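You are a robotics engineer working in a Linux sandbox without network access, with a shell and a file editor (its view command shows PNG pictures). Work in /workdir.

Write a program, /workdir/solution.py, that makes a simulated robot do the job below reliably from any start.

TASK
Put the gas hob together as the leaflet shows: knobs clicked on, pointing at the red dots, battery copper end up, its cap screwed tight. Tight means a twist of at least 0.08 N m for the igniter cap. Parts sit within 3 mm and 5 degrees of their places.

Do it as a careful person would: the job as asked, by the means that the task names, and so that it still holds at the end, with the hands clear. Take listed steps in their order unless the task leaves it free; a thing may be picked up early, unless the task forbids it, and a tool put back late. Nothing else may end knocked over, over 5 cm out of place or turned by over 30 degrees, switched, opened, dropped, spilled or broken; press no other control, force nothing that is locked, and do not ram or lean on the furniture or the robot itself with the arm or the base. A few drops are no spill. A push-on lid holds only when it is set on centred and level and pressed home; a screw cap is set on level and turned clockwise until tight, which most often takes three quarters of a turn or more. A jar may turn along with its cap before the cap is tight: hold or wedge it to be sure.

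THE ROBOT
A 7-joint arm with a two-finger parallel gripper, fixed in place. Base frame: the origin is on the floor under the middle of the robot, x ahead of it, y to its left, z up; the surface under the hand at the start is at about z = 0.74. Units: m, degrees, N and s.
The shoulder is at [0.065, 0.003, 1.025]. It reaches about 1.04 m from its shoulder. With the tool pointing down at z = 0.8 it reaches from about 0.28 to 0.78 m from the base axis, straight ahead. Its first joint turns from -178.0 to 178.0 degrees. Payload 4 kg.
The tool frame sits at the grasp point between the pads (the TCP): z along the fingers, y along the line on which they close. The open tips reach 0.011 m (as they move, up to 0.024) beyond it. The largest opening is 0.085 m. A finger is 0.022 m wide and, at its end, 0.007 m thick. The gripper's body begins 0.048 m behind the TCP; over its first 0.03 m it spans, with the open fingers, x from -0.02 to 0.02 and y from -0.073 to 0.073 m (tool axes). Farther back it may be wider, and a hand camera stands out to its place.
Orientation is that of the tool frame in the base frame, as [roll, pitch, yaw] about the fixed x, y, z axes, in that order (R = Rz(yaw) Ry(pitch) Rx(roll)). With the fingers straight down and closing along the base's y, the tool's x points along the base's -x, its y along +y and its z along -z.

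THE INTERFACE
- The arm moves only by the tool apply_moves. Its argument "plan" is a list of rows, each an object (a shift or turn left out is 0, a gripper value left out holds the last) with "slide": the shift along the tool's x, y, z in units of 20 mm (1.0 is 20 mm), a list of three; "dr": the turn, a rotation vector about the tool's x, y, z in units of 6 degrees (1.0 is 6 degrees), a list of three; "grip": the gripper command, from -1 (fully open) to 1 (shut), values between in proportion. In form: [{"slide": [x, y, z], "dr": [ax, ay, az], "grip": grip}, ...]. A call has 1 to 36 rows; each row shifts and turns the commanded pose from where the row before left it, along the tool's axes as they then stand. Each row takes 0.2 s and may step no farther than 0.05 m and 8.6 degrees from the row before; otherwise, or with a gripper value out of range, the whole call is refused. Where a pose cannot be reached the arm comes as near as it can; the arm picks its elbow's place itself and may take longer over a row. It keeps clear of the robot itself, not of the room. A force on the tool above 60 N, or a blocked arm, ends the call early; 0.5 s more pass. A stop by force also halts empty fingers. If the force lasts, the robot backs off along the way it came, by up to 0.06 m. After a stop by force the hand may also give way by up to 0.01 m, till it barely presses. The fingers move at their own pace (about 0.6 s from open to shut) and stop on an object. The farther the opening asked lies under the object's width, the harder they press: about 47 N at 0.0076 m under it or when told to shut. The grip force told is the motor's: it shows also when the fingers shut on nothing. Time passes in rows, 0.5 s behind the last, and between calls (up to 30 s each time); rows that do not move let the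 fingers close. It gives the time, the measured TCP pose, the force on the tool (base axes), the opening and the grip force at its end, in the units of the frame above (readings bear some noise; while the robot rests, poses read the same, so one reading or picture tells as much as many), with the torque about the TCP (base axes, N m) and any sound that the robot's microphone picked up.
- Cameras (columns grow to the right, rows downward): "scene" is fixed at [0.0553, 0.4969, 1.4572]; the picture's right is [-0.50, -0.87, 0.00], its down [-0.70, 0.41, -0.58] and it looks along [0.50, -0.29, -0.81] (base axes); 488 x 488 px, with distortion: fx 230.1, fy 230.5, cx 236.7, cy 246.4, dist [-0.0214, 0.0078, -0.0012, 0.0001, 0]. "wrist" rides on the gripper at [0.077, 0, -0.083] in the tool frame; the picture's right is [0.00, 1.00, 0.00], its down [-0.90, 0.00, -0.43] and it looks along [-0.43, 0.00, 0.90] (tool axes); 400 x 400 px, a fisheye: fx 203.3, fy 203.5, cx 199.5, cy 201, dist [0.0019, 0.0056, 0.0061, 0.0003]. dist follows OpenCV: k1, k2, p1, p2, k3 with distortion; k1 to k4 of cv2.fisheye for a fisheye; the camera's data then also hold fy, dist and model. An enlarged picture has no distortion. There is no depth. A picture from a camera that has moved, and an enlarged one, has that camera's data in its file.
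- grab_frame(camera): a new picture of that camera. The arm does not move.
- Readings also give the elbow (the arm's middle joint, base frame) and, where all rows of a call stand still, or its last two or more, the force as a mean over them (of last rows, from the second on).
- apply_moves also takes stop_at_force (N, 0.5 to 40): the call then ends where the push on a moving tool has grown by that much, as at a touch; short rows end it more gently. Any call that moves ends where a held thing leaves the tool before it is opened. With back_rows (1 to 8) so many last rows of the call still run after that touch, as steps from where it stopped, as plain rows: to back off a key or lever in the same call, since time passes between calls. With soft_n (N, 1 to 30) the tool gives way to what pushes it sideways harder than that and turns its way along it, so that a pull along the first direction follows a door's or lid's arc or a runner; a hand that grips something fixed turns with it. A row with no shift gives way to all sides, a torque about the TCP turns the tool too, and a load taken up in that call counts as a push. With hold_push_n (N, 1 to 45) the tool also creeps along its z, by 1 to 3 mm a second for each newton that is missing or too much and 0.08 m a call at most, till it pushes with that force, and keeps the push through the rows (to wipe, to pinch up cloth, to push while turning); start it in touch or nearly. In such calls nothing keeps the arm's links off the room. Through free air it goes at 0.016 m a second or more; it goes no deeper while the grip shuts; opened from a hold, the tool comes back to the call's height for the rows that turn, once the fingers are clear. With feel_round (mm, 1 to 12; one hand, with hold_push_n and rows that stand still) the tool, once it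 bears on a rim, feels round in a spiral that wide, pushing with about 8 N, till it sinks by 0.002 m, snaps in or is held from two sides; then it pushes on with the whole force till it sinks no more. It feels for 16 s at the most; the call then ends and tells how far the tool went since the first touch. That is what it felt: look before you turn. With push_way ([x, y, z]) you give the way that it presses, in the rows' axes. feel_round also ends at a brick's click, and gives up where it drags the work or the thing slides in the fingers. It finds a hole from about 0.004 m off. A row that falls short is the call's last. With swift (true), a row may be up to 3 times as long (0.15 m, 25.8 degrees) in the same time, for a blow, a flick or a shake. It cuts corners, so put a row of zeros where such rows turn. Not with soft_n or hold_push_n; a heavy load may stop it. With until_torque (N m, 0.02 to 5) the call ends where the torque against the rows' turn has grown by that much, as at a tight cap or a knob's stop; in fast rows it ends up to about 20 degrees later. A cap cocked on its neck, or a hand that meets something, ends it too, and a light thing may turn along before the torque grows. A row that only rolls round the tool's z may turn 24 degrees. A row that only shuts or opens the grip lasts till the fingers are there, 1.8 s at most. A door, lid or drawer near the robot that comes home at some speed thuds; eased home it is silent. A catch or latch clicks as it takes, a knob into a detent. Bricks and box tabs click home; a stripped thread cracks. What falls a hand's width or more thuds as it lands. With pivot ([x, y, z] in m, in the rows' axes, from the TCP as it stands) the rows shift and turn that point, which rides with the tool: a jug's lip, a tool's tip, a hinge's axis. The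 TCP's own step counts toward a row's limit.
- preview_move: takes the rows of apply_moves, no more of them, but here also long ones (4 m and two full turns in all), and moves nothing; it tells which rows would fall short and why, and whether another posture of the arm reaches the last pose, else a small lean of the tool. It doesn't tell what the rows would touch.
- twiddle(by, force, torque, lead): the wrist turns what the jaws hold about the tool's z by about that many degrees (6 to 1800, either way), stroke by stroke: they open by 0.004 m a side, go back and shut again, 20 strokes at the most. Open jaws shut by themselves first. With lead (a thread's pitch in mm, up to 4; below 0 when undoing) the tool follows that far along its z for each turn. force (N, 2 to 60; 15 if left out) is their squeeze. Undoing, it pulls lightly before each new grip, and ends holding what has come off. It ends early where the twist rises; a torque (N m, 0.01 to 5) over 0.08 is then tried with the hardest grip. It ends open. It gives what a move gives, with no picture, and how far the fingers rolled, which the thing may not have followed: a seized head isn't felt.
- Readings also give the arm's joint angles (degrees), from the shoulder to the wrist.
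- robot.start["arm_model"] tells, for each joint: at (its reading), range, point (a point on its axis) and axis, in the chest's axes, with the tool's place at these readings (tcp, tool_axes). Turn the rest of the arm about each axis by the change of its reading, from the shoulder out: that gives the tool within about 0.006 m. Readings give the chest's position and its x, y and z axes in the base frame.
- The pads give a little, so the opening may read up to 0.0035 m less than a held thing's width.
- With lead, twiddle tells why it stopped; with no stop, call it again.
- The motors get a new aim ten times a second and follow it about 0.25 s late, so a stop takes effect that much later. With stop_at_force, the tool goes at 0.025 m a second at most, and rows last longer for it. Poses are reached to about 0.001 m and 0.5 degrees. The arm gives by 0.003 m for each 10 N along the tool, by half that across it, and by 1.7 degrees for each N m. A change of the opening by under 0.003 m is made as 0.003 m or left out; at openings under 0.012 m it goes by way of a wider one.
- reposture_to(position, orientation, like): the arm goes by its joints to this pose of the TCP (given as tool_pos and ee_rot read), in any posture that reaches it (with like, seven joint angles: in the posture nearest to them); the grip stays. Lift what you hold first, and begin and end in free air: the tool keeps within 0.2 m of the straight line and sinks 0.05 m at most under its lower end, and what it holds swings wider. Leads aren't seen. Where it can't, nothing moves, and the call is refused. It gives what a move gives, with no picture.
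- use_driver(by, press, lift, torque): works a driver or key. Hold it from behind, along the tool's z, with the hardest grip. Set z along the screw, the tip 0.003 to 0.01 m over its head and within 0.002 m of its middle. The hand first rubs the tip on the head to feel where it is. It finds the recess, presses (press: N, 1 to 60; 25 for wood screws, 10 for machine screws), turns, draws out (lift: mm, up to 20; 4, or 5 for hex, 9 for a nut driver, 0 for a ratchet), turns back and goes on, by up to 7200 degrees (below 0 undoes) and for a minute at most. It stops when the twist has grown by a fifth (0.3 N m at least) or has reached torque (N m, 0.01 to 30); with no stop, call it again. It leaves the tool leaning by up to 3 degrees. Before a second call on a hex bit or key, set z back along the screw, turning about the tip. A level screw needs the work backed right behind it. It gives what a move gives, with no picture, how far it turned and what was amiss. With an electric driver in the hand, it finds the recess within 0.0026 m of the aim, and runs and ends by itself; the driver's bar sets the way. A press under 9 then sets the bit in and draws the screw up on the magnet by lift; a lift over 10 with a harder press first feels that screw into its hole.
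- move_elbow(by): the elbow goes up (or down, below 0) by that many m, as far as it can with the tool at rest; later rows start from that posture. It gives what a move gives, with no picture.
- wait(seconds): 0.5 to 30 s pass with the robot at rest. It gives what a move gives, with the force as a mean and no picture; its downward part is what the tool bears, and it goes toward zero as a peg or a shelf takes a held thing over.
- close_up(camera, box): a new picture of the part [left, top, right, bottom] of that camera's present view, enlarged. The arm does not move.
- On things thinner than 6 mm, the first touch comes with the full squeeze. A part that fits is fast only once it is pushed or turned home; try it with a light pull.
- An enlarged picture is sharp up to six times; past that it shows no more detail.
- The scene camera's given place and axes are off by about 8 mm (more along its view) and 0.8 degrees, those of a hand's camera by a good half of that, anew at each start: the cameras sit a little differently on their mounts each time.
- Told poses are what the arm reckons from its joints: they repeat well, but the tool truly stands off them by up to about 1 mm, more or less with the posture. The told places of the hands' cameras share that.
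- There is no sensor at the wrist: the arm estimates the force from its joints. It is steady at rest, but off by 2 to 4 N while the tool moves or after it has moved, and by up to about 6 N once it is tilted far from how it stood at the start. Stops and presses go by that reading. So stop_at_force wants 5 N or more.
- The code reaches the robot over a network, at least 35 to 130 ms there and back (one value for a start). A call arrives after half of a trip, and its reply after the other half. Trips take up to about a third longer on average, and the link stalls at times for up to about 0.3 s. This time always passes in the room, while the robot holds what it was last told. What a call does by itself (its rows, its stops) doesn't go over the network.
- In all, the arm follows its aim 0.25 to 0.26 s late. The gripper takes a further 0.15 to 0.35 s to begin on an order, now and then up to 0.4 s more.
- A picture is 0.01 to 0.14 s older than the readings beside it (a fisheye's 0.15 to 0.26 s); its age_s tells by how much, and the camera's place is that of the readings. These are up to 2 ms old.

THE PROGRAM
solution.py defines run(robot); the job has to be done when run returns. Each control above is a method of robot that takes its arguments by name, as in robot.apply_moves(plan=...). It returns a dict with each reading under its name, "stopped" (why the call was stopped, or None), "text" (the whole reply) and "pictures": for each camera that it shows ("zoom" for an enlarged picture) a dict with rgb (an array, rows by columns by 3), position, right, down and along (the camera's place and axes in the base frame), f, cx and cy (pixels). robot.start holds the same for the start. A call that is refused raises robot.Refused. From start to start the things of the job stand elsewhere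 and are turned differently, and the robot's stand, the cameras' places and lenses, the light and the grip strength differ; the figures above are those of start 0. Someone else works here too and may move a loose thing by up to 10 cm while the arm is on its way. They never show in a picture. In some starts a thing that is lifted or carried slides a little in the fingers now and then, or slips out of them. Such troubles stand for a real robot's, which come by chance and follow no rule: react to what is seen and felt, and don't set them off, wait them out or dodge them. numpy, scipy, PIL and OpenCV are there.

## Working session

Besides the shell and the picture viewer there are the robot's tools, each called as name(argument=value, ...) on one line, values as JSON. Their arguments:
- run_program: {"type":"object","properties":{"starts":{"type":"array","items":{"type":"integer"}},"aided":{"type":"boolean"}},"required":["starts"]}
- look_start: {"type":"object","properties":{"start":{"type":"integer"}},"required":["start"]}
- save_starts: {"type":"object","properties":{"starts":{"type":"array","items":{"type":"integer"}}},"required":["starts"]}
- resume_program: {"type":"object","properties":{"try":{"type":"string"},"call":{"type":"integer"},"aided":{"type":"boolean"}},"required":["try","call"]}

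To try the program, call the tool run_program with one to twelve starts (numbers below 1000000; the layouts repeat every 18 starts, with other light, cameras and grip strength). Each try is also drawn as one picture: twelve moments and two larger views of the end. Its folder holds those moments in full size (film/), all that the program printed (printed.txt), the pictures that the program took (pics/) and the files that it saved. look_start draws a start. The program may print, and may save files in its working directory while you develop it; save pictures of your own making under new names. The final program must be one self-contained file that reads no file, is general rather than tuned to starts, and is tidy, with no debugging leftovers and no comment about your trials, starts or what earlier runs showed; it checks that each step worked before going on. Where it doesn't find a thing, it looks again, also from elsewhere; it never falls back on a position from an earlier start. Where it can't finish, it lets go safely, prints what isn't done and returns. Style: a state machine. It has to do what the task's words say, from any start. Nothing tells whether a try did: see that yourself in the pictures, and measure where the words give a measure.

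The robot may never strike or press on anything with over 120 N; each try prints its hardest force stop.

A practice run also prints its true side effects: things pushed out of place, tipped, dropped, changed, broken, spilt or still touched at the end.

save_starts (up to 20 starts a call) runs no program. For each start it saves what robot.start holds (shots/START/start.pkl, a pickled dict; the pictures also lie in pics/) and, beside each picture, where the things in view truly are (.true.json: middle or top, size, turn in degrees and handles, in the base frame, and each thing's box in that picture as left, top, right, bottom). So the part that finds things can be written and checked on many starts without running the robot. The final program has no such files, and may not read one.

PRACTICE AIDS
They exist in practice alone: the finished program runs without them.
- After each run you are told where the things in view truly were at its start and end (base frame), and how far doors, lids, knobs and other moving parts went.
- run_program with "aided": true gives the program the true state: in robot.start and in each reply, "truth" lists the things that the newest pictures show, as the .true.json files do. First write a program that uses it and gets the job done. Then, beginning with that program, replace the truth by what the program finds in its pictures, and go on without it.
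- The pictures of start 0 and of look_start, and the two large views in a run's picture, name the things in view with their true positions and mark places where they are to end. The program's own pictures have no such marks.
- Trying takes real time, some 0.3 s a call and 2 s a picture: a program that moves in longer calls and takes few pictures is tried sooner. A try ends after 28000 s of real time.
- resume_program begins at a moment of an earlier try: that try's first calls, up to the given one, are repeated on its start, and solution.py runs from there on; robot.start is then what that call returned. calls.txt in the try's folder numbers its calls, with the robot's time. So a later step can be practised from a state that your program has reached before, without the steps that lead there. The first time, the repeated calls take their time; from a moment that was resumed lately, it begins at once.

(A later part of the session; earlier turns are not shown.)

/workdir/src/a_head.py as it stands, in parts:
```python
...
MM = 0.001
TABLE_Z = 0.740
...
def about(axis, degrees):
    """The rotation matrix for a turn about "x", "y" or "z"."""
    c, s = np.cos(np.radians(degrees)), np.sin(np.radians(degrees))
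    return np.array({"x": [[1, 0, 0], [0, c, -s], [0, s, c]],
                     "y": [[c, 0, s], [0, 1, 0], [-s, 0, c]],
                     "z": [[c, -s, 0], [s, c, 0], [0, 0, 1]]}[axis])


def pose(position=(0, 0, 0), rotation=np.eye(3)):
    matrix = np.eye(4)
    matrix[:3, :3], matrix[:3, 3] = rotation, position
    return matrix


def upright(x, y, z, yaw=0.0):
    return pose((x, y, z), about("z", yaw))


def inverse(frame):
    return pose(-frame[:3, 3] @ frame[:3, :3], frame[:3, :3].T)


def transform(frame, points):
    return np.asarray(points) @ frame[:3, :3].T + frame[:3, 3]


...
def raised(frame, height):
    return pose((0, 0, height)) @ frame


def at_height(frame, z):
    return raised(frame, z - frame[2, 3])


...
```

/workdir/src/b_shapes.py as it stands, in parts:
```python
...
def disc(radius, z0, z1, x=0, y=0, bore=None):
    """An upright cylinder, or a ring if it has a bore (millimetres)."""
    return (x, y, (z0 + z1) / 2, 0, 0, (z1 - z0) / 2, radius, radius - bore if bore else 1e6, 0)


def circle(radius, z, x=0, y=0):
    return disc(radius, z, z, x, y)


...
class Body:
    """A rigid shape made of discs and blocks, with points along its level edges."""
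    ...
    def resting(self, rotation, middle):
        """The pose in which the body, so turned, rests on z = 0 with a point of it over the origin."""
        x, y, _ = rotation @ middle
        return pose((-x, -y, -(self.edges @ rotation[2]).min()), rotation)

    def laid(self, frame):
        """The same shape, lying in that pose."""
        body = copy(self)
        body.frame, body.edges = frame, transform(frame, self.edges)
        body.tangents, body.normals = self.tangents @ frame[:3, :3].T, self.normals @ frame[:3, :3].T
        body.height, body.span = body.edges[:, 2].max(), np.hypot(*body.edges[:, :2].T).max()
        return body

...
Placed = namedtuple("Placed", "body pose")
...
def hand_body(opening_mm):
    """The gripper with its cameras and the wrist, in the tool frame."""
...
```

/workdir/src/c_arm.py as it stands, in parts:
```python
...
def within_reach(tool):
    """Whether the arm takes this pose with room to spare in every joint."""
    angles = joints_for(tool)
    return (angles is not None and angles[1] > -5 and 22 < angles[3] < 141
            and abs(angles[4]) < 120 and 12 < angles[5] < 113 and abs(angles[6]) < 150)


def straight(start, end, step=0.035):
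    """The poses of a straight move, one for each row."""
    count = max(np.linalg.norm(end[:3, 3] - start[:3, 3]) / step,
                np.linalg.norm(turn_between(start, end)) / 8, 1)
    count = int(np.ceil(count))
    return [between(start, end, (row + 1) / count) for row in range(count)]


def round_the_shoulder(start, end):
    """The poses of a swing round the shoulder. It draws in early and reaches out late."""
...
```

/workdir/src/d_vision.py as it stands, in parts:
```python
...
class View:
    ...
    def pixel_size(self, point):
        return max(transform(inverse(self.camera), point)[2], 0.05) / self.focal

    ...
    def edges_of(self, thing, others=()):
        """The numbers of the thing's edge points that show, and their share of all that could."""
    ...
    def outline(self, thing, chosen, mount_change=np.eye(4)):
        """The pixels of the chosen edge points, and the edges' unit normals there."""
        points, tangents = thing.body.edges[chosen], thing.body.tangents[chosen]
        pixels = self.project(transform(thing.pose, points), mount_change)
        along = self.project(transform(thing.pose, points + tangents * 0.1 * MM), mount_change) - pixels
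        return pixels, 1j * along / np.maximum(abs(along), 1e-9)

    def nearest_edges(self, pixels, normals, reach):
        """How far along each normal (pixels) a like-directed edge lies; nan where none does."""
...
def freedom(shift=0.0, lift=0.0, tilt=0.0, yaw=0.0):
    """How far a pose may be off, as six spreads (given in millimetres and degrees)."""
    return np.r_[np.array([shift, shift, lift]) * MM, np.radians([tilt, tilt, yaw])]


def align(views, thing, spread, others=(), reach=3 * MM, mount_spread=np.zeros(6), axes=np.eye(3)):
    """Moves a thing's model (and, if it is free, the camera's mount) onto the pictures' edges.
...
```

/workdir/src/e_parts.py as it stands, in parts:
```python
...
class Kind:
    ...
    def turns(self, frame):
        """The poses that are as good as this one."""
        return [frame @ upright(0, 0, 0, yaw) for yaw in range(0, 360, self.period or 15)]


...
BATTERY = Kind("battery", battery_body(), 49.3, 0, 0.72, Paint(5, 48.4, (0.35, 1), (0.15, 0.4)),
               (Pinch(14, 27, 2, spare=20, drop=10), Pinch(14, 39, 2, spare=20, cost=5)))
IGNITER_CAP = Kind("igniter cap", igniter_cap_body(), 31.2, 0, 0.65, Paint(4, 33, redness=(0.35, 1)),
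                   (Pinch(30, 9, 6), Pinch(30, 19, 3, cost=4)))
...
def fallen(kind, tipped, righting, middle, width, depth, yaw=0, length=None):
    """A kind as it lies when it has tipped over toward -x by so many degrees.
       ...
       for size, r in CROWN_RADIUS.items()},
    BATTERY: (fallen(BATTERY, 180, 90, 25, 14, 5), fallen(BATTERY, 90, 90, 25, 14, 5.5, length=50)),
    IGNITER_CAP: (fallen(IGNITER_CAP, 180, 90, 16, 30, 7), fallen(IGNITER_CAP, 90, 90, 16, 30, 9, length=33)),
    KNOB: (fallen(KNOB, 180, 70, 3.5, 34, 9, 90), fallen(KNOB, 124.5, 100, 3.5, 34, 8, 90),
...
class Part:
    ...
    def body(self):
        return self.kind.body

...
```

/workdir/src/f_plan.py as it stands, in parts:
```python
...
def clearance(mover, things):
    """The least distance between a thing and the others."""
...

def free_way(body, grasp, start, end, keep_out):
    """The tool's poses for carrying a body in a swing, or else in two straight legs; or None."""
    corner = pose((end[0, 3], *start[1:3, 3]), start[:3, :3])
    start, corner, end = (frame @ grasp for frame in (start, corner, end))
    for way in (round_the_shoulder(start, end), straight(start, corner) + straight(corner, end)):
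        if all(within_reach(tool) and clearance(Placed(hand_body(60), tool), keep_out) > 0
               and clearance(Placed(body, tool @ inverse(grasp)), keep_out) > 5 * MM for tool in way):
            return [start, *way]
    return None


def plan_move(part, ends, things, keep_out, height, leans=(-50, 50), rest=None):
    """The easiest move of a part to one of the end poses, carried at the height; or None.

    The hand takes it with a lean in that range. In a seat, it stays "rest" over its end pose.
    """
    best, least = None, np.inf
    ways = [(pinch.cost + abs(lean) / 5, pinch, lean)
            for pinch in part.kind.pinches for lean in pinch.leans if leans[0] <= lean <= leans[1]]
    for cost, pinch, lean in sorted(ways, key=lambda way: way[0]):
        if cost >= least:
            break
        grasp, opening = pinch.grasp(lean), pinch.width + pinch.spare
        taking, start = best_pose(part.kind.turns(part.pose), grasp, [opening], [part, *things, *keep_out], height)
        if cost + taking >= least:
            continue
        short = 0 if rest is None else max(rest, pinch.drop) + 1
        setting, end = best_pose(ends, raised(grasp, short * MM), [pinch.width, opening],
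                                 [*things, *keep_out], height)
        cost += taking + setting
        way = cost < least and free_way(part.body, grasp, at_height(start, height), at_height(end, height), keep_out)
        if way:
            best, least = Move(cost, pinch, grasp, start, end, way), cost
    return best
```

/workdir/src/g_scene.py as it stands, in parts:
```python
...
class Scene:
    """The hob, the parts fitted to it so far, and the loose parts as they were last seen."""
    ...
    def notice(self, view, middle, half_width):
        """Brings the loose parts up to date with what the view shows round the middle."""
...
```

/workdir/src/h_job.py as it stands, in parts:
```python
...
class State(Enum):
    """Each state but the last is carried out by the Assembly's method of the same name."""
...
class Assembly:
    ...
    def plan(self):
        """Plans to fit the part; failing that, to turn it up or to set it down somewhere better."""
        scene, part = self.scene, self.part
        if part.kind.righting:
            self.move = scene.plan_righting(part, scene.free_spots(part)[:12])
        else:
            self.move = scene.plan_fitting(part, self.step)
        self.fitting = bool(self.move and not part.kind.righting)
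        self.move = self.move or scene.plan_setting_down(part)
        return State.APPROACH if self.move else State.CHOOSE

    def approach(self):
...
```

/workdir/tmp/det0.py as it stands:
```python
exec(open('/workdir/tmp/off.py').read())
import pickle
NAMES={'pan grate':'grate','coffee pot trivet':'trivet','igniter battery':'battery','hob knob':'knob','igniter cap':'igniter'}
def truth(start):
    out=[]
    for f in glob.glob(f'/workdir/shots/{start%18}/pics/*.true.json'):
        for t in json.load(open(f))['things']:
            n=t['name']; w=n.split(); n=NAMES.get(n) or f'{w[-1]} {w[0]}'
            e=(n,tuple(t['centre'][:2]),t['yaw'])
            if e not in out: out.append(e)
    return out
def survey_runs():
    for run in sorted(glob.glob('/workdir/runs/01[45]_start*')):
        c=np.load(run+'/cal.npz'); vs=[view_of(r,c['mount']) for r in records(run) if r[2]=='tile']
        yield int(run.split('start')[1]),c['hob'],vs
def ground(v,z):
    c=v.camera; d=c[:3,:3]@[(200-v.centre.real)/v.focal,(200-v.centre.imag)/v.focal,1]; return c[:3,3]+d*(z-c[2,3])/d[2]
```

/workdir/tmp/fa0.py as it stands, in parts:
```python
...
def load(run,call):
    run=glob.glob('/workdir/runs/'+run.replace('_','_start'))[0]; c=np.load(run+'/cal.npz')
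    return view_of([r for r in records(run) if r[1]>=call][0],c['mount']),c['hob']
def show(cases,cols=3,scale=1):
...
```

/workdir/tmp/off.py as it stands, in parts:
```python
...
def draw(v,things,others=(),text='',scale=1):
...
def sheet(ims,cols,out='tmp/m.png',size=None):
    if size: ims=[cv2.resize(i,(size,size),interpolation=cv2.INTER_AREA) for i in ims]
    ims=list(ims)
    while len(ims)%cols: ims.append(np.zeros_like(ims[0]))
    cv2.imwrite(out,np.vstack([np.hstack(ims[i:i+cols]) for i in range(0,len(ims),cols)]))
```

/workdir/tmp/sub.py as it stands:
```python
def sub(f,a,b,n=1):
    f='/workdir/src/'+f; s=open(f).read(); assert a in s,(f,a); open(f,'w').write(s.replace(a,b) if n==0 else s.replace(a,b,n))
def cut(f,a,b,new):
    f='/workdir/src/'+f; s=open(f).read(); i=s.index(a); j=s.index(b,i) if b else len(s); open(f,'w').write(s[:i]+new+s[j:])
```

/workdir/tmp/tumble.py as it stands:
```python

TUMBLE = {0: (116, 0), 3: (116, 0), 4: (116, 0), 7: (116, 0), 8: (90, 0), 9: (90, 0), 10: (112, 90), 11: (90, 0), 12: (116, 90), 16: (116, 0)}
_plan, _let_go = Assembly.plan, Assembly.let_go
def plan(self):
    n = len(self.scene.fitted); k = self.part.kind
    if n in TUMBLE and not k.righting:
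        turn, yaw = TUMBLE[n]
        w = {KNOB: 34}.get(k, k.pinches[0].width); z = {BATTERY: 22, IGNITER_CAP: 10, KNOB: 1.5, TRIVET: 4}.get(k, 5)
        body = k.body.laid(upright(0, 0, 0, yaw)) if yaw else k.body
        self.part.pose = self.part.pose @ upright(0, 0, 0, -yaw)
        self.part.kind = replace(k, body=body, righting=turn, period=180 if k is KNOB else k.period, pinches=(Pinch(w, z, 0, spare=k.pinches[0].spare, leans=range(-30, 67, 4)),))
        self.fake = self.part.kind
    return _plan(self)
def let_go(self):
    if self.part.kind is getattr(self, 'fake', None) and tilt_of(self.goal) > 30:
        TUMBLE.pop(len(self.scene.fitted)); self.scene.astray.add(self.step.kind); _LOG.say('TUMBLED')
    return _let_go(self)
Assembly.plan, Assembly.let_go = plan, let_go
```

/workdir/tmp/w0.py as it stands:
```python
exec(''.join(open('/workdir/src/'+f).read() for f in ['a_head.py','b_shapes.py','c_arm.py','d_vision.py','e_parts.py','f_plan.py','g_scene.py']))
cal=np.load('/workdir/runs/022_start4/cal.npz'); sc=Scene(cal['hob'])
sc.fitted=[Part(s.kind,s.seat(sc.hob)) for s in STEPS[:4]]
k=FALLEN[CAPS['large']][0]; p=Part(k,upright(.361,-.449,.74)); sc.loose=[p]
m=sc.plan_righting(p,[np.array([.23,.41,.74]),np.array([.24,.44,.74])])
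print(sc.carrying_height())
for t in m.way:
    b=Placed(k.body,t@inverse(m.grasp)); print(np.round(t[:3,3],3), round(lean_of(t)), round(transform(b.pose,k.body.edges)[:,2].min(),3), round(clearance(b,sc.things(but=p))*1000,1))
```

```bash
cd /workdir && cat > tmp/ed.py <<'E'
exec(open('/workdir/tmp/sub.py').read())
cut('f_plan.py','def free_way(','def plan_move(','''def free_way(body, grasp, start, end, keep_out, height):
    """The tool's poses for carrying a body in a swing, or else in two straight legs; or None.

    The body's lowest point stays at the height, however it turns.
    """
    def lifted(tool):
        return raised(tool, height - transform(tool @ inverse(grasp), body.edges)[:, 2].min())

    corner = pose((end[0, 3], *start[1:3, 3]), start[:3, :3])
    start, corner, end = (lifted(frame @ grasp) for frame in (start, corner, end))
    for way in (round_the_shoulder(start, end), straight(start, corner) + straight(corner, end)):
        way = [start, *map(lifted, way)]
        if all(within_reach(tool) and clearance(Placed(hand_body(60), tool), keep_out) > 0
               and clearance(Placed(body, tool @ inverse(grasp)), keep_out) > 5 * MM for tool in way):
            return way
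    return None


''')
sub('f_plan.py','free_way(part.body, grasp, at_height(start, height), at_height(end, height), keep_out)','free_way(part.body, grasp, start, end, keep_out, height)')
sub('e_parts.py','''BATTERY: (fallen(BATTERY, 180, 90, 25, 14, 5), fallen(BATTERY, 90, 90, 25, 14, 5.5, length=50)),''','''BATTERY: (fallen(BATTERY, 90, 90, 25, 14, 5.5, length=50),),''')
sub('e_parts.py','fallen(IGNITER_CAP, 180, 90, 16, 30, 7)','fallen(IGNITER_CAP, 180, 70, 16, 30, 7)')
sub('h_job.py','''        return State.APPROACH if self.move else State.CHOOSE
''','''        if self.move:
            return State.APPROACH
        scene.loose.remove(part)
        return State.CHOOSE
''')
E
python tmp/ed.py && python tmp/w0.py | awk '{print $NF}' | tr '\n' ' '; sed -i 's/^TUMBLE = .*/TUMBLE = {4: (116, 0), 8: (45, 0), 9: (70, 0), 10: (112, 90), 11: (90, 0), 12: (116, 90), 16: (116, 0)}/' tmp/tumble.py && ./build.sh tmp/tumble.py
```

```text
0.8460000000000001 1000.0 1000.0 1000.0 1000.0 1000.0 102.1 86.9 72.6 56.3 42.9 36.0 24.9 27.5 36.0 30.5 15.9 15.0 19.1 36.0 36.0 32.5 15.0 16.0 20.8 36.0 36.0 46.3 63.7 85.6 108.3 1000.0 1000.0 1000.0 1000.0 1000.0 1461 solution.py
```

run_program(starts=[4,1])

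```text
start 4: the program ran to its end; ended at 911 s after 341 calls; force stops 0; side effects: none; picture: runs/023_start4/film.png
truly, at the start (base frame, m): large burner crown middle [0.223, 0.271, 0.749], turned 92.0 degrees; large burner cap middle [0.366, -0.446, 0.747], turned -94.0 degrees; medium burner crown middle [0.224, 0.386, 0.749], turned 15.0 degrees; medium burner cap middle [0.295, -0.335, 0.747], turned -25.0 degrees; small burner crown middle [0.589, 0.533, 0.749], turned -157.0 degrees; small burner cap middle [0.231, -0.222, 0.747], turned 147.0 degrees; medium burner crown middle [0.372, 0.338, 0.749], turned -106.0 degrees; medium burner cap middle [0.263, -0.436, 0.747], turned 132.0 degrees; pan grate middle [0.572, 0.372, 0.761], turned -88.0 degrees; pan grate middle [0.588, -0.394, 0.761], turned -95.0 degrees; coffee pot trivet middle [0.27, -0.608, 0.746], turned 62.0 degrees; igniter battery middle [0.418, -0.546, 0.765], turned 170.0 degrees; hob knob middle [0.294, 0.515, 0.751], turned 70.0 degrees; hob knob middle [0.342, 0.417, 0.751], turned -128.0 degrees; hob knob middle [0.351, 0.508, 0.751], turned -2.0 degrees; hob knob middle [0.382, 0.635, 0.751], turned -104.0 degrees
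truly, at the end (base frame, m): large burner crown middle [0.377, 0.145, 0.821], turned 77.0 degrees; large burner cap middle [0.377, 0.145, 0.832], turned 11.0 degrees; medium burner cap middle [0.524, 0.145, 0.832], turned 50.0 degrees; small burner cap middle [0.378, -0.055, 0.832], turned 147.0 degrees; medium burner cap middle [0.524, -0.055, 0.832], turned -169.0 degrees; pan grate middle [0.572, 0.372, 0.761], turned -88.0 degrees; pan grate middle [0.588, -0.394, 0.761], turned -95.0 degrees; coffee pot trivet middle [0.27, -0.608, 0.746], turned 62.0 degrees; igniter battery middle [0.572, -0.205, 0.81], turned 151.0 degrees; hob knob middle [0.294, 0.515, 0.751], turned 70.0 degrees; hob knob middle [0.342, 0.417, 0.751], turned -128.0 degrees; hob knob middle [0.351, 0.508, 0.751], turned -2.0 degrees; hob knob middle [0.382, 0.635, 0.751], turned -104.0 degrees; igniter cap middle [0.389, -0.39, 0.755], turned 75.0 degrees; table gas hob middle [0.461, 0.003, 0.783], turned -90.0 degrees
Not done: igniter cap, knob, knob, knob, knob, grate, grate, trivet

start 1: the program ran to its end; ended at 958 s after 351 calls; force stops 0; side effects: none; picture: runs/023_start1/film.png
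truly, at the start (base frame, m): large burner crown middle [0.284, 0.404, 0.749], turned -46.0 degrees; large burner cap middle [0.418, -0.344, 0.747], turned -88.0 degrees; medium burner crown middle [0.259, 0.519, 0.749], turned -146.0 degrees; medium burner cap middle [0.459, -0.25, 0.747], turned -93.0 degrees; small burner crown middle [0.456, 0.466, 0.749], turned -155.0 degrees; small burner cap middle [0.326, -0.25, 0.747], turned -137.0 degrees; medium burner crown middle [0.43, 0.363, 0.749], turned -50.0 degrees; medium burner cap middle [0.32, -0.34, 0.747], turned 31.0 degrees; pan grate middle [0.698, 0.447, 0.761], turned -99.0 degrees; pan grate middle [0.705, -0.334, 0.761], turned -85.0 degrees; coffee pot trivet middle [0.32, -0.468, 0.746], turned 68.0 degrees; igniter battery middle [0.429, -0.448, 0.765], turned -2.0 degrees; hob knob middle [0.279, 0.599, 0.751], turned -20.0 degrees; hob knob middle [0.474, 0.605, 0.751], turned -103.0 degrees; hob knob middle [0.374, 0.694, 0.751], turned 6.0 degrees; hob knob middle [0.399, 0.585, 0.751], turned 32.0 degrees
truly, at the end (base frame, m): large burner crown middle [0.427, 0.195, 0.821], turned -90.0 degrees; large burner cap middle [0.427, 0.195, 0.832], turned 68.0 degrees; medium burner crown middle [0.573, -0.005, 0.821], turned 139.0 degrees; medium burner cap middle [0.573, 0.195, 0.832], turned -3.0 degrees; small burner crown middle [0.426, -0.005, 0.821], turned 160.0 degrees; small burner cap middle [0.426, -0.005, 0.832], turned -62.0 degrees; medium burner crown middle [0.573, 0.196, 0.821], turned -94.0 degrees; medium burner cap middle [0.573, -0.005, 0.832], turned 91.0 degrees; pan grate middle [0.698, 0.447, 0.761], turned -99.0 degrees; pan grate middle [0.705, -0.334, 0.761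], turned -85.0 degrees; coffee pot trivet middle [0.32, -0.468, 0.746], turned 68.0 degrees; igniter battery middle [0.623, -0.154, 0.81], turned -37.0 degrees; hob knob middle [0.279, 0.599, 0.751], turned -20.0 degrees; hob knob middle [0.474, 0.605, 0.751], turned -103.0 degrees; hob knob middle [0.374, 0.694, 0.751], turned 6.0 degrees; hob knob middle [0.399, 0.585, 0.751], turned 32.0 degrees
Not done: igniter cap, knob, knob, knob, knob, grate, grate, trivet
```

```bash
cd /workdir && for s in 4 1; do echo == $s; grep -n "====\|TUMBLED\|held s\|RECOVER\|-> SURVEY\|plan -> CH" runs/023_start$s/log.txt | cut -c1-170| tail -n +9 | head -48; done
```

```text
== 4
132:   # held s0.98 v0.96 d [-0.0, -1.4, 0.2] r [0.2, 0.1, -0.0]
147:   # plan -> APPROACH 3.2s ==== large cap/116 at [0.366, -0.446, 0.74] fitting False pinch w62 yaw0 lean -10 cost 2.9
159:   # held s0.86 v0.96 d [0.7, -0.3, -0.4] r [-0.0, 0.6, 0.0]
170:   # plan -> APPROACH 0.2s ==== large cap/116 at [0.238, 0.598, 0.74] fitting False pinch w62 yaw0 lean 66 cost 16.2
183:   # held s0.86 v0.63 d [0.5, -0.0, -0.7] r [-0.0, 0.7, 0.0]
187:   # TUMBLED
195:   # plan -> APPROACH 2.6s ==== large cap/112 at [0.34, -0.418, 0.74] fitting False pinch w62 yaw180 lean 0 cost 2.9
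207:   # held s0.97 v0.99 d [0.0, -0.1, -0.4] r [-0.1, 1.4, -0.0]
217:   # plan -> APPROACH 0.3s ==== large cap/112 at [0.362, -0.451, 0.74] fitting False pinch w62 yaw0 lean 66 cost 19.2
230:   # held s0.95 v0.63 d [-0.9, -0.3, -0.2] r [0.4, 1.5, -0.9]
241:   # plan -> APPROACH 0.5s ==== large cap at [0.214, 0.407, 0.74] fitting True pinch w62 yaw0 lean 0 cost 2.7
253:   # held s0.92 v0.95 d [-0.3, -0.3, -0.2] r [-0.3, 0.1, -0.0]
268:   # plan -> APPROACH 0.5s ==== medium cap at [0.296, -0.336, 0.74] fitting True pinch w54 yaw0 lean 0 cost 2.8
280:   # held s0.89 v0.95 d [0.3, -0.3, -0.3] r [0.1, 0.1, 0.0]
294:   # plan -> APPROACH 0.5s ==== medium cap at [0.263, -0.437, 0.74] fitting True pinch w54 yaw0 lean 0 cost 2.8
306:   # held s0.92 v0.95 d [-0.2, -0.6, -0.3] r [0.1, 0.2, 0.0]
320:   # plan -> APPROACH 0.5s ==== small cap at [0.231, -0.223, 0.74] fitting True pinch w44 yaw0 lean -10 cost 4.0
332:   # held s0.83 v0.93 d [-0.3, -0.6, -0.5] r [-0.4, 0.6, -0.0]
346:   # plan -> APPROACH 1.4s ==== battery/45 at [0.418, -0.546, 0.74] fitting False pinch w14 yaw0 lean -2 cost 0.4
358:   # held s0.99 v0.48 d [-0.2, 0.6, 0.2] r [-0.1, 0.2, -0.1]
362:   # TUMBLED
369:   # plan -> APPROACH 9.7s ==== battery/90 at [0.295, -0.478, 0.74] fitting False pinch w14 yaw0 lean -2 cost 5.2
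381:   # held s0.99 v0.67 d [-0.5, -0.2, -0.7] r [0.1, 2.0, 0.5]
392:   # plan -> APPROACH 1.2s ==== battery/90 at [0.332, -0.483, 0.74] fitting False pinch w14 yaw0 lean 38 cost 13.0
404:   # held s1.00 v0.14 d [-0.0, -0.1, -0.4] r [0.1, 2.5, -0.2]
414:   # plan -> APPROACH 0.6s ==== battery at [0.24, -0.48, 0.74] fitting True pinch w14 yaw0 lean 0 cost 3.2
426:   # held s0.97 v0.55 d [0.1, -0.3, 0.1] r [0.7, -0.0, 0.0]
440:   # plan -> APPROACH 5.5s ==== igniter cap/70 at [0.474, -0.585, 0.74] fitting False pinch w30 yaw0 lean 26 cost 7.4
452:   # held s0.93 v0.54 d [-0.3, -0.7, 0.6] r [0.0, 0.1, -0.0]
456:   # TUMBLED
463:   # plan -> APPROACH 12.4s ==== igniter cap/90 at [0.391, -0.391, 0.74] fitting False pinch w30 yaw0 lean 2 cost 2.5
467:   # approach -> RECOVER 0.1s 
476:   # plan -> APPROACH 12.5s ==== igniter cap/90 at [0.391, -0.391, 0.74] fitting False pinch w30 yaw0 lean 2 cost 2.4
480:   # approach -> RECOVER 0.1s 
489:   # plan -> APPROACH 12.4s ==== igniter cap/90 at [0.39, -0.39, 0.74] fitting False pinch w30 yaw0 lean 2 cost 2.3
493:   # approach -> RECOVER 0.1s 
502:   # plan -> APPROACH 10.3s ==== igniter cap/90 at [0.39, -0.39, 0.74] fitting False pinch w30 yaw0 lean 2 cost 2.3
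506:   # approach -> RECOVER 0.1s 
515:   # plan -> APPROACH 12.2s ==== igniter cap/90 at [0.39, -0.39, 0.74] fitting False pinch w30 yaw0 lean 2 cost 2.3
519:   # approach -> RECOVER 0.1s 
528:   # plan -> APPROACH 5.6s ==== igniter cap/90 at [0.39, -0.393, 0.74] fitting False pinch w30 yaw0 lean 50 cost 17.3
532:   # approach -> RECOVER 0.1s 
541:   # plan -> APPROACH 12.2s ==== igniter cap/90 at [0.391, -0.391, 0.74] fitting False pinch w30 yaw0 lean 2 cost 2.5
545:   # approach -> RECOVER 0.1s 
554:   # plan -> APPROACH 10.1s ==== igniter cap/90 at [0.391, -0.391, 0.74] fitting False pinch w30 yaw0 lean 2 cost 2.5
558:   # approach -> RECOVER 0.1s 
567:   # plan -> APPROACH 5.4s ==== igniter cap/90 at [0.39, -0.392, 0.74] fitting False pinch w30 yaw0 lean 50 cost 17.2
571:   # approach -> RECOVER 0.1s 
== 1
133:   # held s0.98 v0.95 d [-0.1, 0.4, 0.0] r [0.1, -0.0, 0.0]
148:   # plan -> APPROACH 1.7s ==== large cap/116 at [0.418, -0.344, 0.74] fitting False pinch w62 yaw0 lean -2 cost 1.3
160:   # held s0.97 v0.96 d [0.1, 0.1, -0.7] r [-0.2, 0.1, -0.0]
171:   # plan -> APPROACH 0.1s ==== large cap/116 at [0.38, 0.44, 0.74] fitting False pinch w62 yaw0 lean 62 cost 15.7
183:   # held s0.82 v0.65 d [0.7, -0.0, -1.2] r [0.1, 0.4, -0.1]
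187:   # TUMBLED
194:   # plan -> APPROACH 0.3s ==== large cap/112 at [0.363, 0.406, 0.74] fitting False pinch w62 yaw0 lean 66 cost 19.1
206:   # held s0.92 v0.62 d [-2.1, -0.1, 1.3] r [-0.1, -0.3, 0.4]
216:   # plan -> APPROACH 0.6s ==== large cap at [0.358, 0.4, 0.74] fitting True pinch w62 yaw0 lean 0 cost 2.7
228:   # held s0.91 v0.95 d [-0.0, -0.3, -0.4] r [-0.0, 0.0, 0.0]
243:   # plan -> APPROACH 0.6s ==== medium cap at [0.458, -0.25, 0.74] fitting True pinch w54 yaw0 lean 0 cost 3.1
255:   # held s0.93 v0.95 d [-0.0, -0.1, -0.5] r [0.1, -0.0, -0.0]
269:   # plan -> APPROACH 0.4s ==== medium cap at [0.32, -0.34, 0.74] fitting True pinch w54 yaw0 lean 0 cost 2.8
281:   # held s0.95 v0.95 d [-0.0, 0.2, -0.7] r [-0.1, 0.0, -0.0]
295:   # plan -> APPROACH 0.5s ==== small cap at [0.326, -0.25, 0.74] fitting True pinch w44 yaw0 lean 0 cost 3.1
307:   # held s0.92 v0.93 d [0.4, -1.1, -0.2] r [0.2, -0.4, -0.0]
321:   # plan -> APPROACH 1.5s ==== battery/45 at [0.429, -0.448, 0.74] fitting False pinch w14 yaw0 lean -2 cost 0.4
333:   # held s1.00 v0.53 d [-0.1, -0.9, -0.2] r [-0.1, 0.2, -0.1]
337:   # TUMBLED
344:   # plan -> APPROACH 13.1s ==== battery/90 at [0.402, -0.399, 0.74] fitting False pinch w14 yaw0 lean -2 cost 5.2
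356:   # held s0.99 v0.66 d [-0.4, -0.1, -0.5] r [0.0, 1.8, 0.1]
367:   # plan -> APPROACH 0.9s ==== battery/90 at [0.436, -0.401, 0.74] fitting False pinch w14 yaw0 lean 38 cost 13.1
379:   # held s0.91 v0.16 d [0.2, -0.4, -1.4] r [0.2, 1.4, 0.3]
389:   # plan -> APPROACH 0.6s ==== battery at [0.467, -0.31, 0.74] fitting True pinch w14 yaw0 lean 0 cost 3.3
401:   # held s0.97 v0.58 d [-0.1, 0.0, 0.2] r [0.6, 0.1, -0.0]
415:   # plan -> APPROACH 5.9s ==== igniter cap/70 at [0.575, -0.5, 0.74] fitting False pinch w30 yaw0 lean 26 cost 7.4
427:   # held s0.99 v0.55 d [-0.4, -0.9, -0.2] r [0.2, 0.1, 0.5]
431:   # TUMBLED
438:   # choose -> SURVEY 0.0s 
466:   # plan -> APPROACH 16.4s ==== igniter cap/90 at [0.41, -0.405, 0.74] fitting False pinch w30 yaw0 lean -2 cost 2.1
470:   # approach -> RECOVER 0.1s 
479:   # plan -> APPROACH 16.3s ==== igniter cap/90 at [0.41, -0.405, 0.74] fitting False pinch w30 yaw0 lean -2 cost 2.1
483:   # approach -> RECOVER 0.1s 
492:   # plan -> APPROACH 13.9s ==== igniter cap/90 at [0.41, -0.405, 0.74] fitting False pinch w30 yaw0 lean -2 cost 2.1
496:   # approach -> RECOVER 0.1s 
505:   # plan -> APPROACH 16.3s ==== igniter cap/90 at [0.41, -0.405, 0.74] fitting False pinch w30 yaw0 lean -2 cost 2.1
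509:   # approach -> RECOVER 0.1s 
518:   # plan -> APPROACH 15.9s ==== igniter cap/90 at [0.411, -0.405, 0.74] fitting False pinch w30 yaw0 lean -2 cost 2.1
522:   # approach -> RECOVER 0.1s 
531:   # plan -> APPROACH 13.5s ==== igniter cap/90 at [0.41, -0.405, 0.74] fitting False pinch w30 yaw0 lean -2 cost 2.1
535:   # approach -> RECOVER 0.1s 
544:   # plan -> APPROACH 15.6s ==== igniter cap/90 at [0.411, -0.405, 0.74] fitting False pinch w30 yaw0 lean -2 cost 2.1
548:   # approach -> RECOVER 0.1s 
557:   # plan -> APPROACH 15.9s ==== igniter cap/90 at [0.41, -0.405, 0.74] fitting False pinch w30 yaw0 lean -2 cost 2.1
561:   # approach -> RECOVER 0.1s 
570:   # plan -> APPROACH 15.0s ==== igniter cap/90 at [0.41, -0.405, 0.74] fitting False pinch w30 yaw0 lean -2 cost 2.1
574:   # approach -> RECOVER 0.1s 
583:   # plan -> APPROACH 15.4s ==== igniter cap/90 at [0.41, -0.405, 0.74] fitting False pinch w30 yaw0 lean -2 cost 2.1
```

```bash
cd /workdir && sed -n 455,470p runs/023_start4/log.txt | cut -c1-200; sed -n 466,471p runs/023_start1/log.txt | cut -c1-200; cat tmp/fa0.py
```

```text
   # seat -> LET_GO 0.0s height left 0.6
   # TUMBLED
253 apply plan=3 t615.0 [375.4, -387.2, 767.4] [-179.7, 44.1, 165.2] F [1.1, -0.4, 1.1] M [0.21, 0.16, 0.0] w 45.6 g 0.1 q [-82, 50, -13, 125, -122, 33, 1]  
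254 apply plan=6 t616.7 [375.0, -386.9, 817.6] [-179.7, 44.1, 165.2] F [2.2, -0.8, -1.7] M [0.12, 0.0, -0.08] w 45.6 g 0.0 q [-85, 42, -18, 126, -113, 27, -11]  
   # let_go -> CHOOSE 0.0s 
255 apply plan=31 t624.2 [387.1, -371.2, 1079.6] [179.8, -9.8, -48.6] F [1.2, -0.6, -0.4] M [0.23, 0.08, -0.19] w 45.6 g 0.1 q [-51, 18, -4, 79, 2, 73, -1]  
256 close_up {'box': [135, 95, 262, 222]}
   # choose -> PLAN 1.3s 
   # plan -> APPROACH 12.4s ==== igniter cap/90 at [0.391, -0.391, 0.74] fitting False pinch w30 yaw0 lean 2 cost 2.5
257 apply plan=12 t640.9 [388.7, -400.2, 828.5] [180.0, -2.2, -105.0] F [1.3, -0.9, 2.0] M [0.11, 0.16, -0.33] w 45.6 g 0.2 q [-45, 41, 7, 91, -4, 48, -52]  
258 close_up {'box': [148, 161, 252, 265]}
   # approach fit s0.47 v1.00 d [1.8, 0.0, 0.0] r [0.0, 0.0, -2.3]
   # approach -> RECOVER 0.1s 
259 apply plan=3 t642.1 [388.8, -400.2, 828.7] [180.0, -2.2, -105.0] F [1.3, -1.0, 2.0] M [0.13, 0.16, -0.32] w 45.6 g 0.1 q [-45, 40, 7, 91, -4, 48, -52]  
260 apply plan=8 t644.3 [388.9, -400.2, 910.2] [180.0, -2.2, -105.0] F [0.9, -0.1, -1.3] M [-0.14, 0.08, -0.09] w 45.6 g 0.0 q [-44, 34, 9, 85, -4, 60, -52]  
261 apply plan=10 t646.8 [369.9, -377.6, 1080.1] [-179.7, -9.6, -50.6] F [2.3, 0.4, 0.2] M [-0.19, 0.24, -0.12] w 45.6 g 0.1 q [-52, 17, -1, 80, 0, 73, 0]  
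   # plan -> APPROACH 16.4s ==== igniter cap/90 at [0.41, -0.405, 0.74] fitting False pinch w30 yaw0 lean -2 cost 2.1
267 apply plan=12 t657.9 [411.8, -395.6, 829.2] [179.9, 2.0, -105.3] F [1.7, 2.2, 1.5] M [-0.32, 0.01, 0.3] w 46.4 g 0.1 q [-46, 43, 5, 85, -7, 54, -51]  
268 close_up {'box': [145, 126, 256, 237]}
   # approach fit s0.32 v1.00 d [-0.4, -0.0, 0.0] r [0.0, 0.0, 2.0]
   # approach -> RECOVER 0.1s 
269 apply plan=3 t659.2 [411.8, -395.5, 829.5] [179.9, 2.0, -105.3] F [1.7, 2.2, 1.5] M [-0.32, -0.01, 0.28] w 46.4 g 0.1 q [-46, 43, 5, 85, -7, 54, -51]  
exec(open('/workdir/tmp/det0.py').read())
def load(run,call):
    run=glob.glob('/workdir/runs/'+run.replace('_','_start'))[0]; c=np.load(run+'/cal.npz')
    return view_of([r for r in records(run) if r[1]>=call][0],c['mount']),c['hob']
def show(cases,cols=3,scale=1):
  ims=[]
  for run,call,kind in cases:
    v,hob=load(run,call); sc=Scene(hob); sc.astray.add(kind); t=time.time(); m=ground(v,TABLE_Z)
    sc.notice(v,m,0.25); 
    print(run,call,'%.1fs'%(time.time()-t),[(p.kind.name,p.kind.righting,*np.round(p.pose[:2,3],3).tolist(),round(float(p.quality),2)) for p in sc.loose], 'upright:',[round(float(p.quality),2) for p in recognise(v,kind,upright(*m),0.25,[])])
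    im=draw(v,sc.loose,scale=scale)
    for p,_ in patches(v,upright(*m),0.25,sc.table,[Placed(HOB,hob)]):
        q=v.project(p)*scale; cv2.circle(im,(int(q.real),int(q.imag)),3,(0,0,255),-1)
    ims.append(im)
  sheet(ims,cols)
if sys.argv[0].endswith('fa0.py'):
    print([ (r[1],r[2]) for r in records('/workdir/runs/017_start6') if r[2]=='recover'])
    n=[r[1] for r in records('/workdir/runs/017_start6') if r[2]=='recover'][-1]
    show([('018_12',223,KNOB),('018_12',345,KNOB),('017_6',n,CAPS['small']),('018_2',137,CAPS['small']),('018_12',71,CROWNS['medium']),('018_0',269,KNOB)],scale=1)
```

```bash
cd /workdir && cat > tmp/fa1.py <<'E'
exec(open('/workdir/tmp/fa0.py').read())
show([('023_4',256,IGNITER_CAP),('023_4',258,IGNITER_CAP),('023_4',262,IGNITER_CAP),('023_1',266,IGNITER_CAP),('023_1',268,IGNITER_CAP),('023_1',251,IGNITER_CAP)],scale=1)
E
python tmp/fa1.py; cat tmp/off.py
```

```text
023_4 256 2.4s [('igniter cap', 90, 0.391, -0.391, 0.68)] upright: []
023_4 258 2.0s [('igniter cap', 90, 0.389, -0.39, 0.67)] upright: []
023_4 262 2.6s [('igniter cap', 90, 0.391, -0.391, 0.74)] upright: []
023_1 266 2.0s [('trivet', 0, 0.319, -0.468, 0.85), ('igniter cap', 90, 0.41, -0.405, 0.7)] upright: []
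023_1 268 1.9s [('igniter cap', 90, 0.409, -0.405, 0.72)] upright: []
023_1 251 2.6s [('grate', 0, 0.698, 0.447, 0.99)] upright: []
# offline helpers
import glob,json,re,ast,os,time,sys
exec(''.join(open(f).read() for f in sorted(glob.glob('/workdir/src/[a-z]_*.py'))))
np.set_printoptions(precision=4,suppress=True,linewidth=170)
def T_of(p,r): return pose(p,Rotation.from_euler('xyz',r,degrees=True).as_matrix())
def nominal():
    a=np.radians(25.5); return pose([0.077,0,-0.083],np.column_stack([[0,1,0],[-np.cos(a),0,-np.sin(a)],[-np.sin(a),0,np.cos(a)]]))
def records(run):
    fs=sorted(glob.glob(run+'/pics/*zoom.json'),key=lambda f:int(os.path.basename(f).split('_')[0])); out=[]
    if os.path.exists(run+'/views.jsonl'):
        for l in open(run+'/views.jsonl'):
            n,tag,p,r,w=json.loads(l); out.append((n,tag,T_of(p,r),w))
    else:
        for l in open(run+'/log.txt'):
            m=re.search(r't[\d.]+ (\[.*?\]) (\[.*?\]).* w ([\d.]+) g',l)
            if m: T=T_of(np.array(ast.literal_eval(m[1]))/1000,ast.literal_eval(m[2])); w=float(m[3])/1000
            if 'close_up' in l: out.append((int(l.split()[0]),'',T,w))
    return [(f,*o) for f,o in zip(fs[len(fs)-len(out):],out)]
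def view_of(rec,mount):
    f,n,tag,T,w=rec; d=json.load(open(f)); d['rgb']=cv2.imread(f[:-5]+'.png')[:,:,::-1]
    v=View(d,T@mount,Placed(hand_body(round(w/MM)),T)); v.name=os.path.basename(f)[:-10]; v.tag=tag; v.n=n
    return v
def draw(v,things,others=(),text='',scale=1):
    im=cv2.resize(v.rgb[:,:,::-1].astype(np.uint8),None,fx=scale,fy=scale,interpolation=cv2.INTER_CUBIC)
    for t in things:
        ch,_=v.edges_of(t,[o for o in others if o is not t])
        if not len(ch): continue
        px,nr=v.outline(t,ch); size=v.pixel_size(t.pose[:3,3]); g=v.nearest_edges(px,nr,max(0.7*MM/size,2))
        for p,e in zip(px,g):
            cv2.circle(im,(int(round((p.real+.5)*scale-.5)),int(round((p.imag+.5)*scale-.5))),1 if size<0.3*MM or scale>1 else 0,(0,255,0) if abs(e)<max(.5*MM/size,1) else (255,0,255),-1)
    cv2.putText(im,v.name+' '+text,(3,14),0,0.5,(255,255,0),1)
    return im
def sheet(ims,cols,out='tmp/m.png',size=None):
    if size: ims=[cv2.resize(i,(size,size),interpolation=cv2.INTER_AREA) for i in ims]
    ims=list(ims)
    while len(ims)%cols: ims.append(np.zeros_like(ims[0]))
    cv2.imwrite(out,np.vstack([np.hstack(ims[i:i+cols]) for i in range(0,len(ims),cols)]))
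```

View /workdir/tmp/m.png

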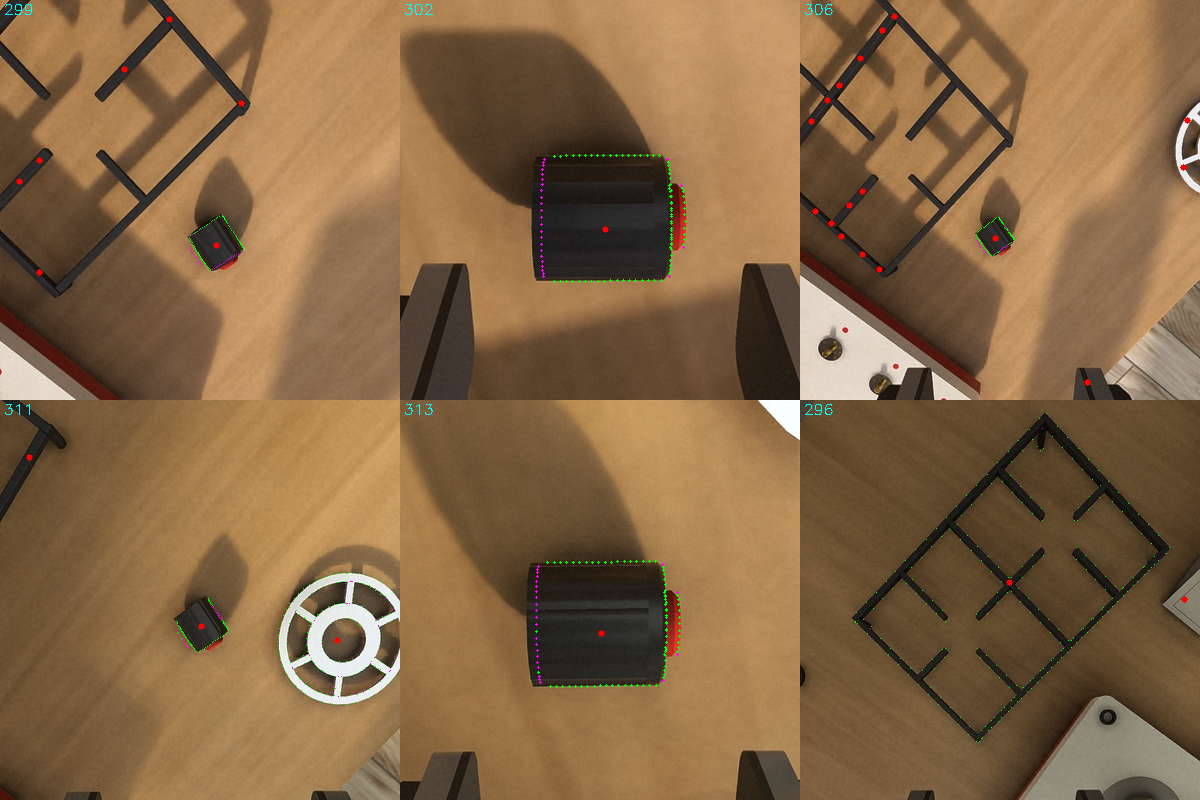

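```bash
cd /workdir && cat > tmp/ig1.py <<'E'
exec(open('/workdir/tmp/fa0.py').read())
cases=[]
for run in ['018_0','018_2','018_3','018_9','018_12','017_4','017_5','023_4','023_1']:
    d='/workdir/runs/'+run.replace('_','_start'); L=open(d+'/log.txt').read().split('\n')
    for i,l in enumerate(L):
        m=re.search(r'==== igniter cap(/70)? at (\[.*\]) fitting',l)
        if m:
            n=[int(x.split()[0]) for x in L[i:i+8] if 'close_up' in x][0]
            cases.append((load(run,n)[0],upright(*ast.literal_eval(m[2])),False)); break
for run,n in (('023_4',258),('023_1',268)):
    v,hob=load(run,n); sc=Scene(hob); sc.astray.add(IGNITER_CAP); sc.notice(v,ground(v,TABLE_Z),0.25); cases.append((v,sc.loose[0].pose,True))
def body(r,z0,r1,z1,rb,zb0,zb): return Body([disc(r,z0,z1-1),disc(rb,zb0,zb)],[circle(r,z0),circle(r1,z1),disc(rb,zb0,zb)],spacing=1.5,sides=disc(r,1,27))
def score(p,show=False):
    b=body(*p); s=[];ims=[]
    for v,P,ly in cases:
        bb=b.laid(b.resting(about('y',-90),(0,0,16*MM))) if ly else b
        f=align([v],Placed(bb,P),freedom(3,yaw=4*ly)); 
        ch,_=v.edges_of(Placed(bb,f.pose)); px,nr=v.outline(Placed(bb,f.pose),ch); size=v.pixel_size(f.pose[:3,3]); g=v.nearest_edges(px,nr,1.2*MM/size)*size/MM
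        s.append((f.support,np.nanmean(np.where(np.isnan(g),0,np.exp(-(g/0.35)**2)))))
        if show: ims.append(draw(v,[Placed(bb,f.pose)]))
    if show: sheet(ims[-8:],4,size=330); print(np.round(s,2).T)
    s=np.array(s)[:,1]; return s[:-2].mean()*0.6+0.4*s[-2:].mean()
p=np.array([15,0.5,15,29.3,8.1,30,33.]); best=score(p,True); 
for q in ([15,0,14.5,31,8,31,34],[15,0,14.3,30.5,8,31,34],[15,0,15,30,8,31,34]):
    s=score(q); print(q,s)
    if s>best: best,p=s,np.array(q,float)
for st in (0.5,0.25):
  for _ in range(2):
    for i in range(7):
        for sg in (1,-1):
            q=p.copy(); q[i]+=sg*st; s=score(q)
            if s>best: best,p=s,q; break
print(p,best); score(p,True)
E
time python tmp/ig1.py
```

```text
[[0.94 0.95 0.97 1.   1.   0.97 0.92 0.99 0.99 0.7  0.75]
 [0.82 0.82 0.86 0.88 0.98 0.82 0.81 0.87 0.89 0.57 0.63]]
[15, 0, 14.5, 31, 8, 31, 34] 0.627717902698015
[15, 0, 14.3, 30.5, 8, 31, 34] 0.5577046066981981
[15, 0, 15, 30, 8, 31, 34] 0.7067865758853812
[15.   0.  15.  29.3  8.1 30.  33. ] 0.7600872932664521
[[0.94 0.95 0.96 1.   1.   0.96 0.92 0.99 0.99 0.7  0.74]
 [0.81 0.83 0.87 0.88 0.98 0.82 0.8  0.87 0.89 0.57 0.64]]
real	0m13.133s
user	0m13.147s
sys	0m0.164s
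```

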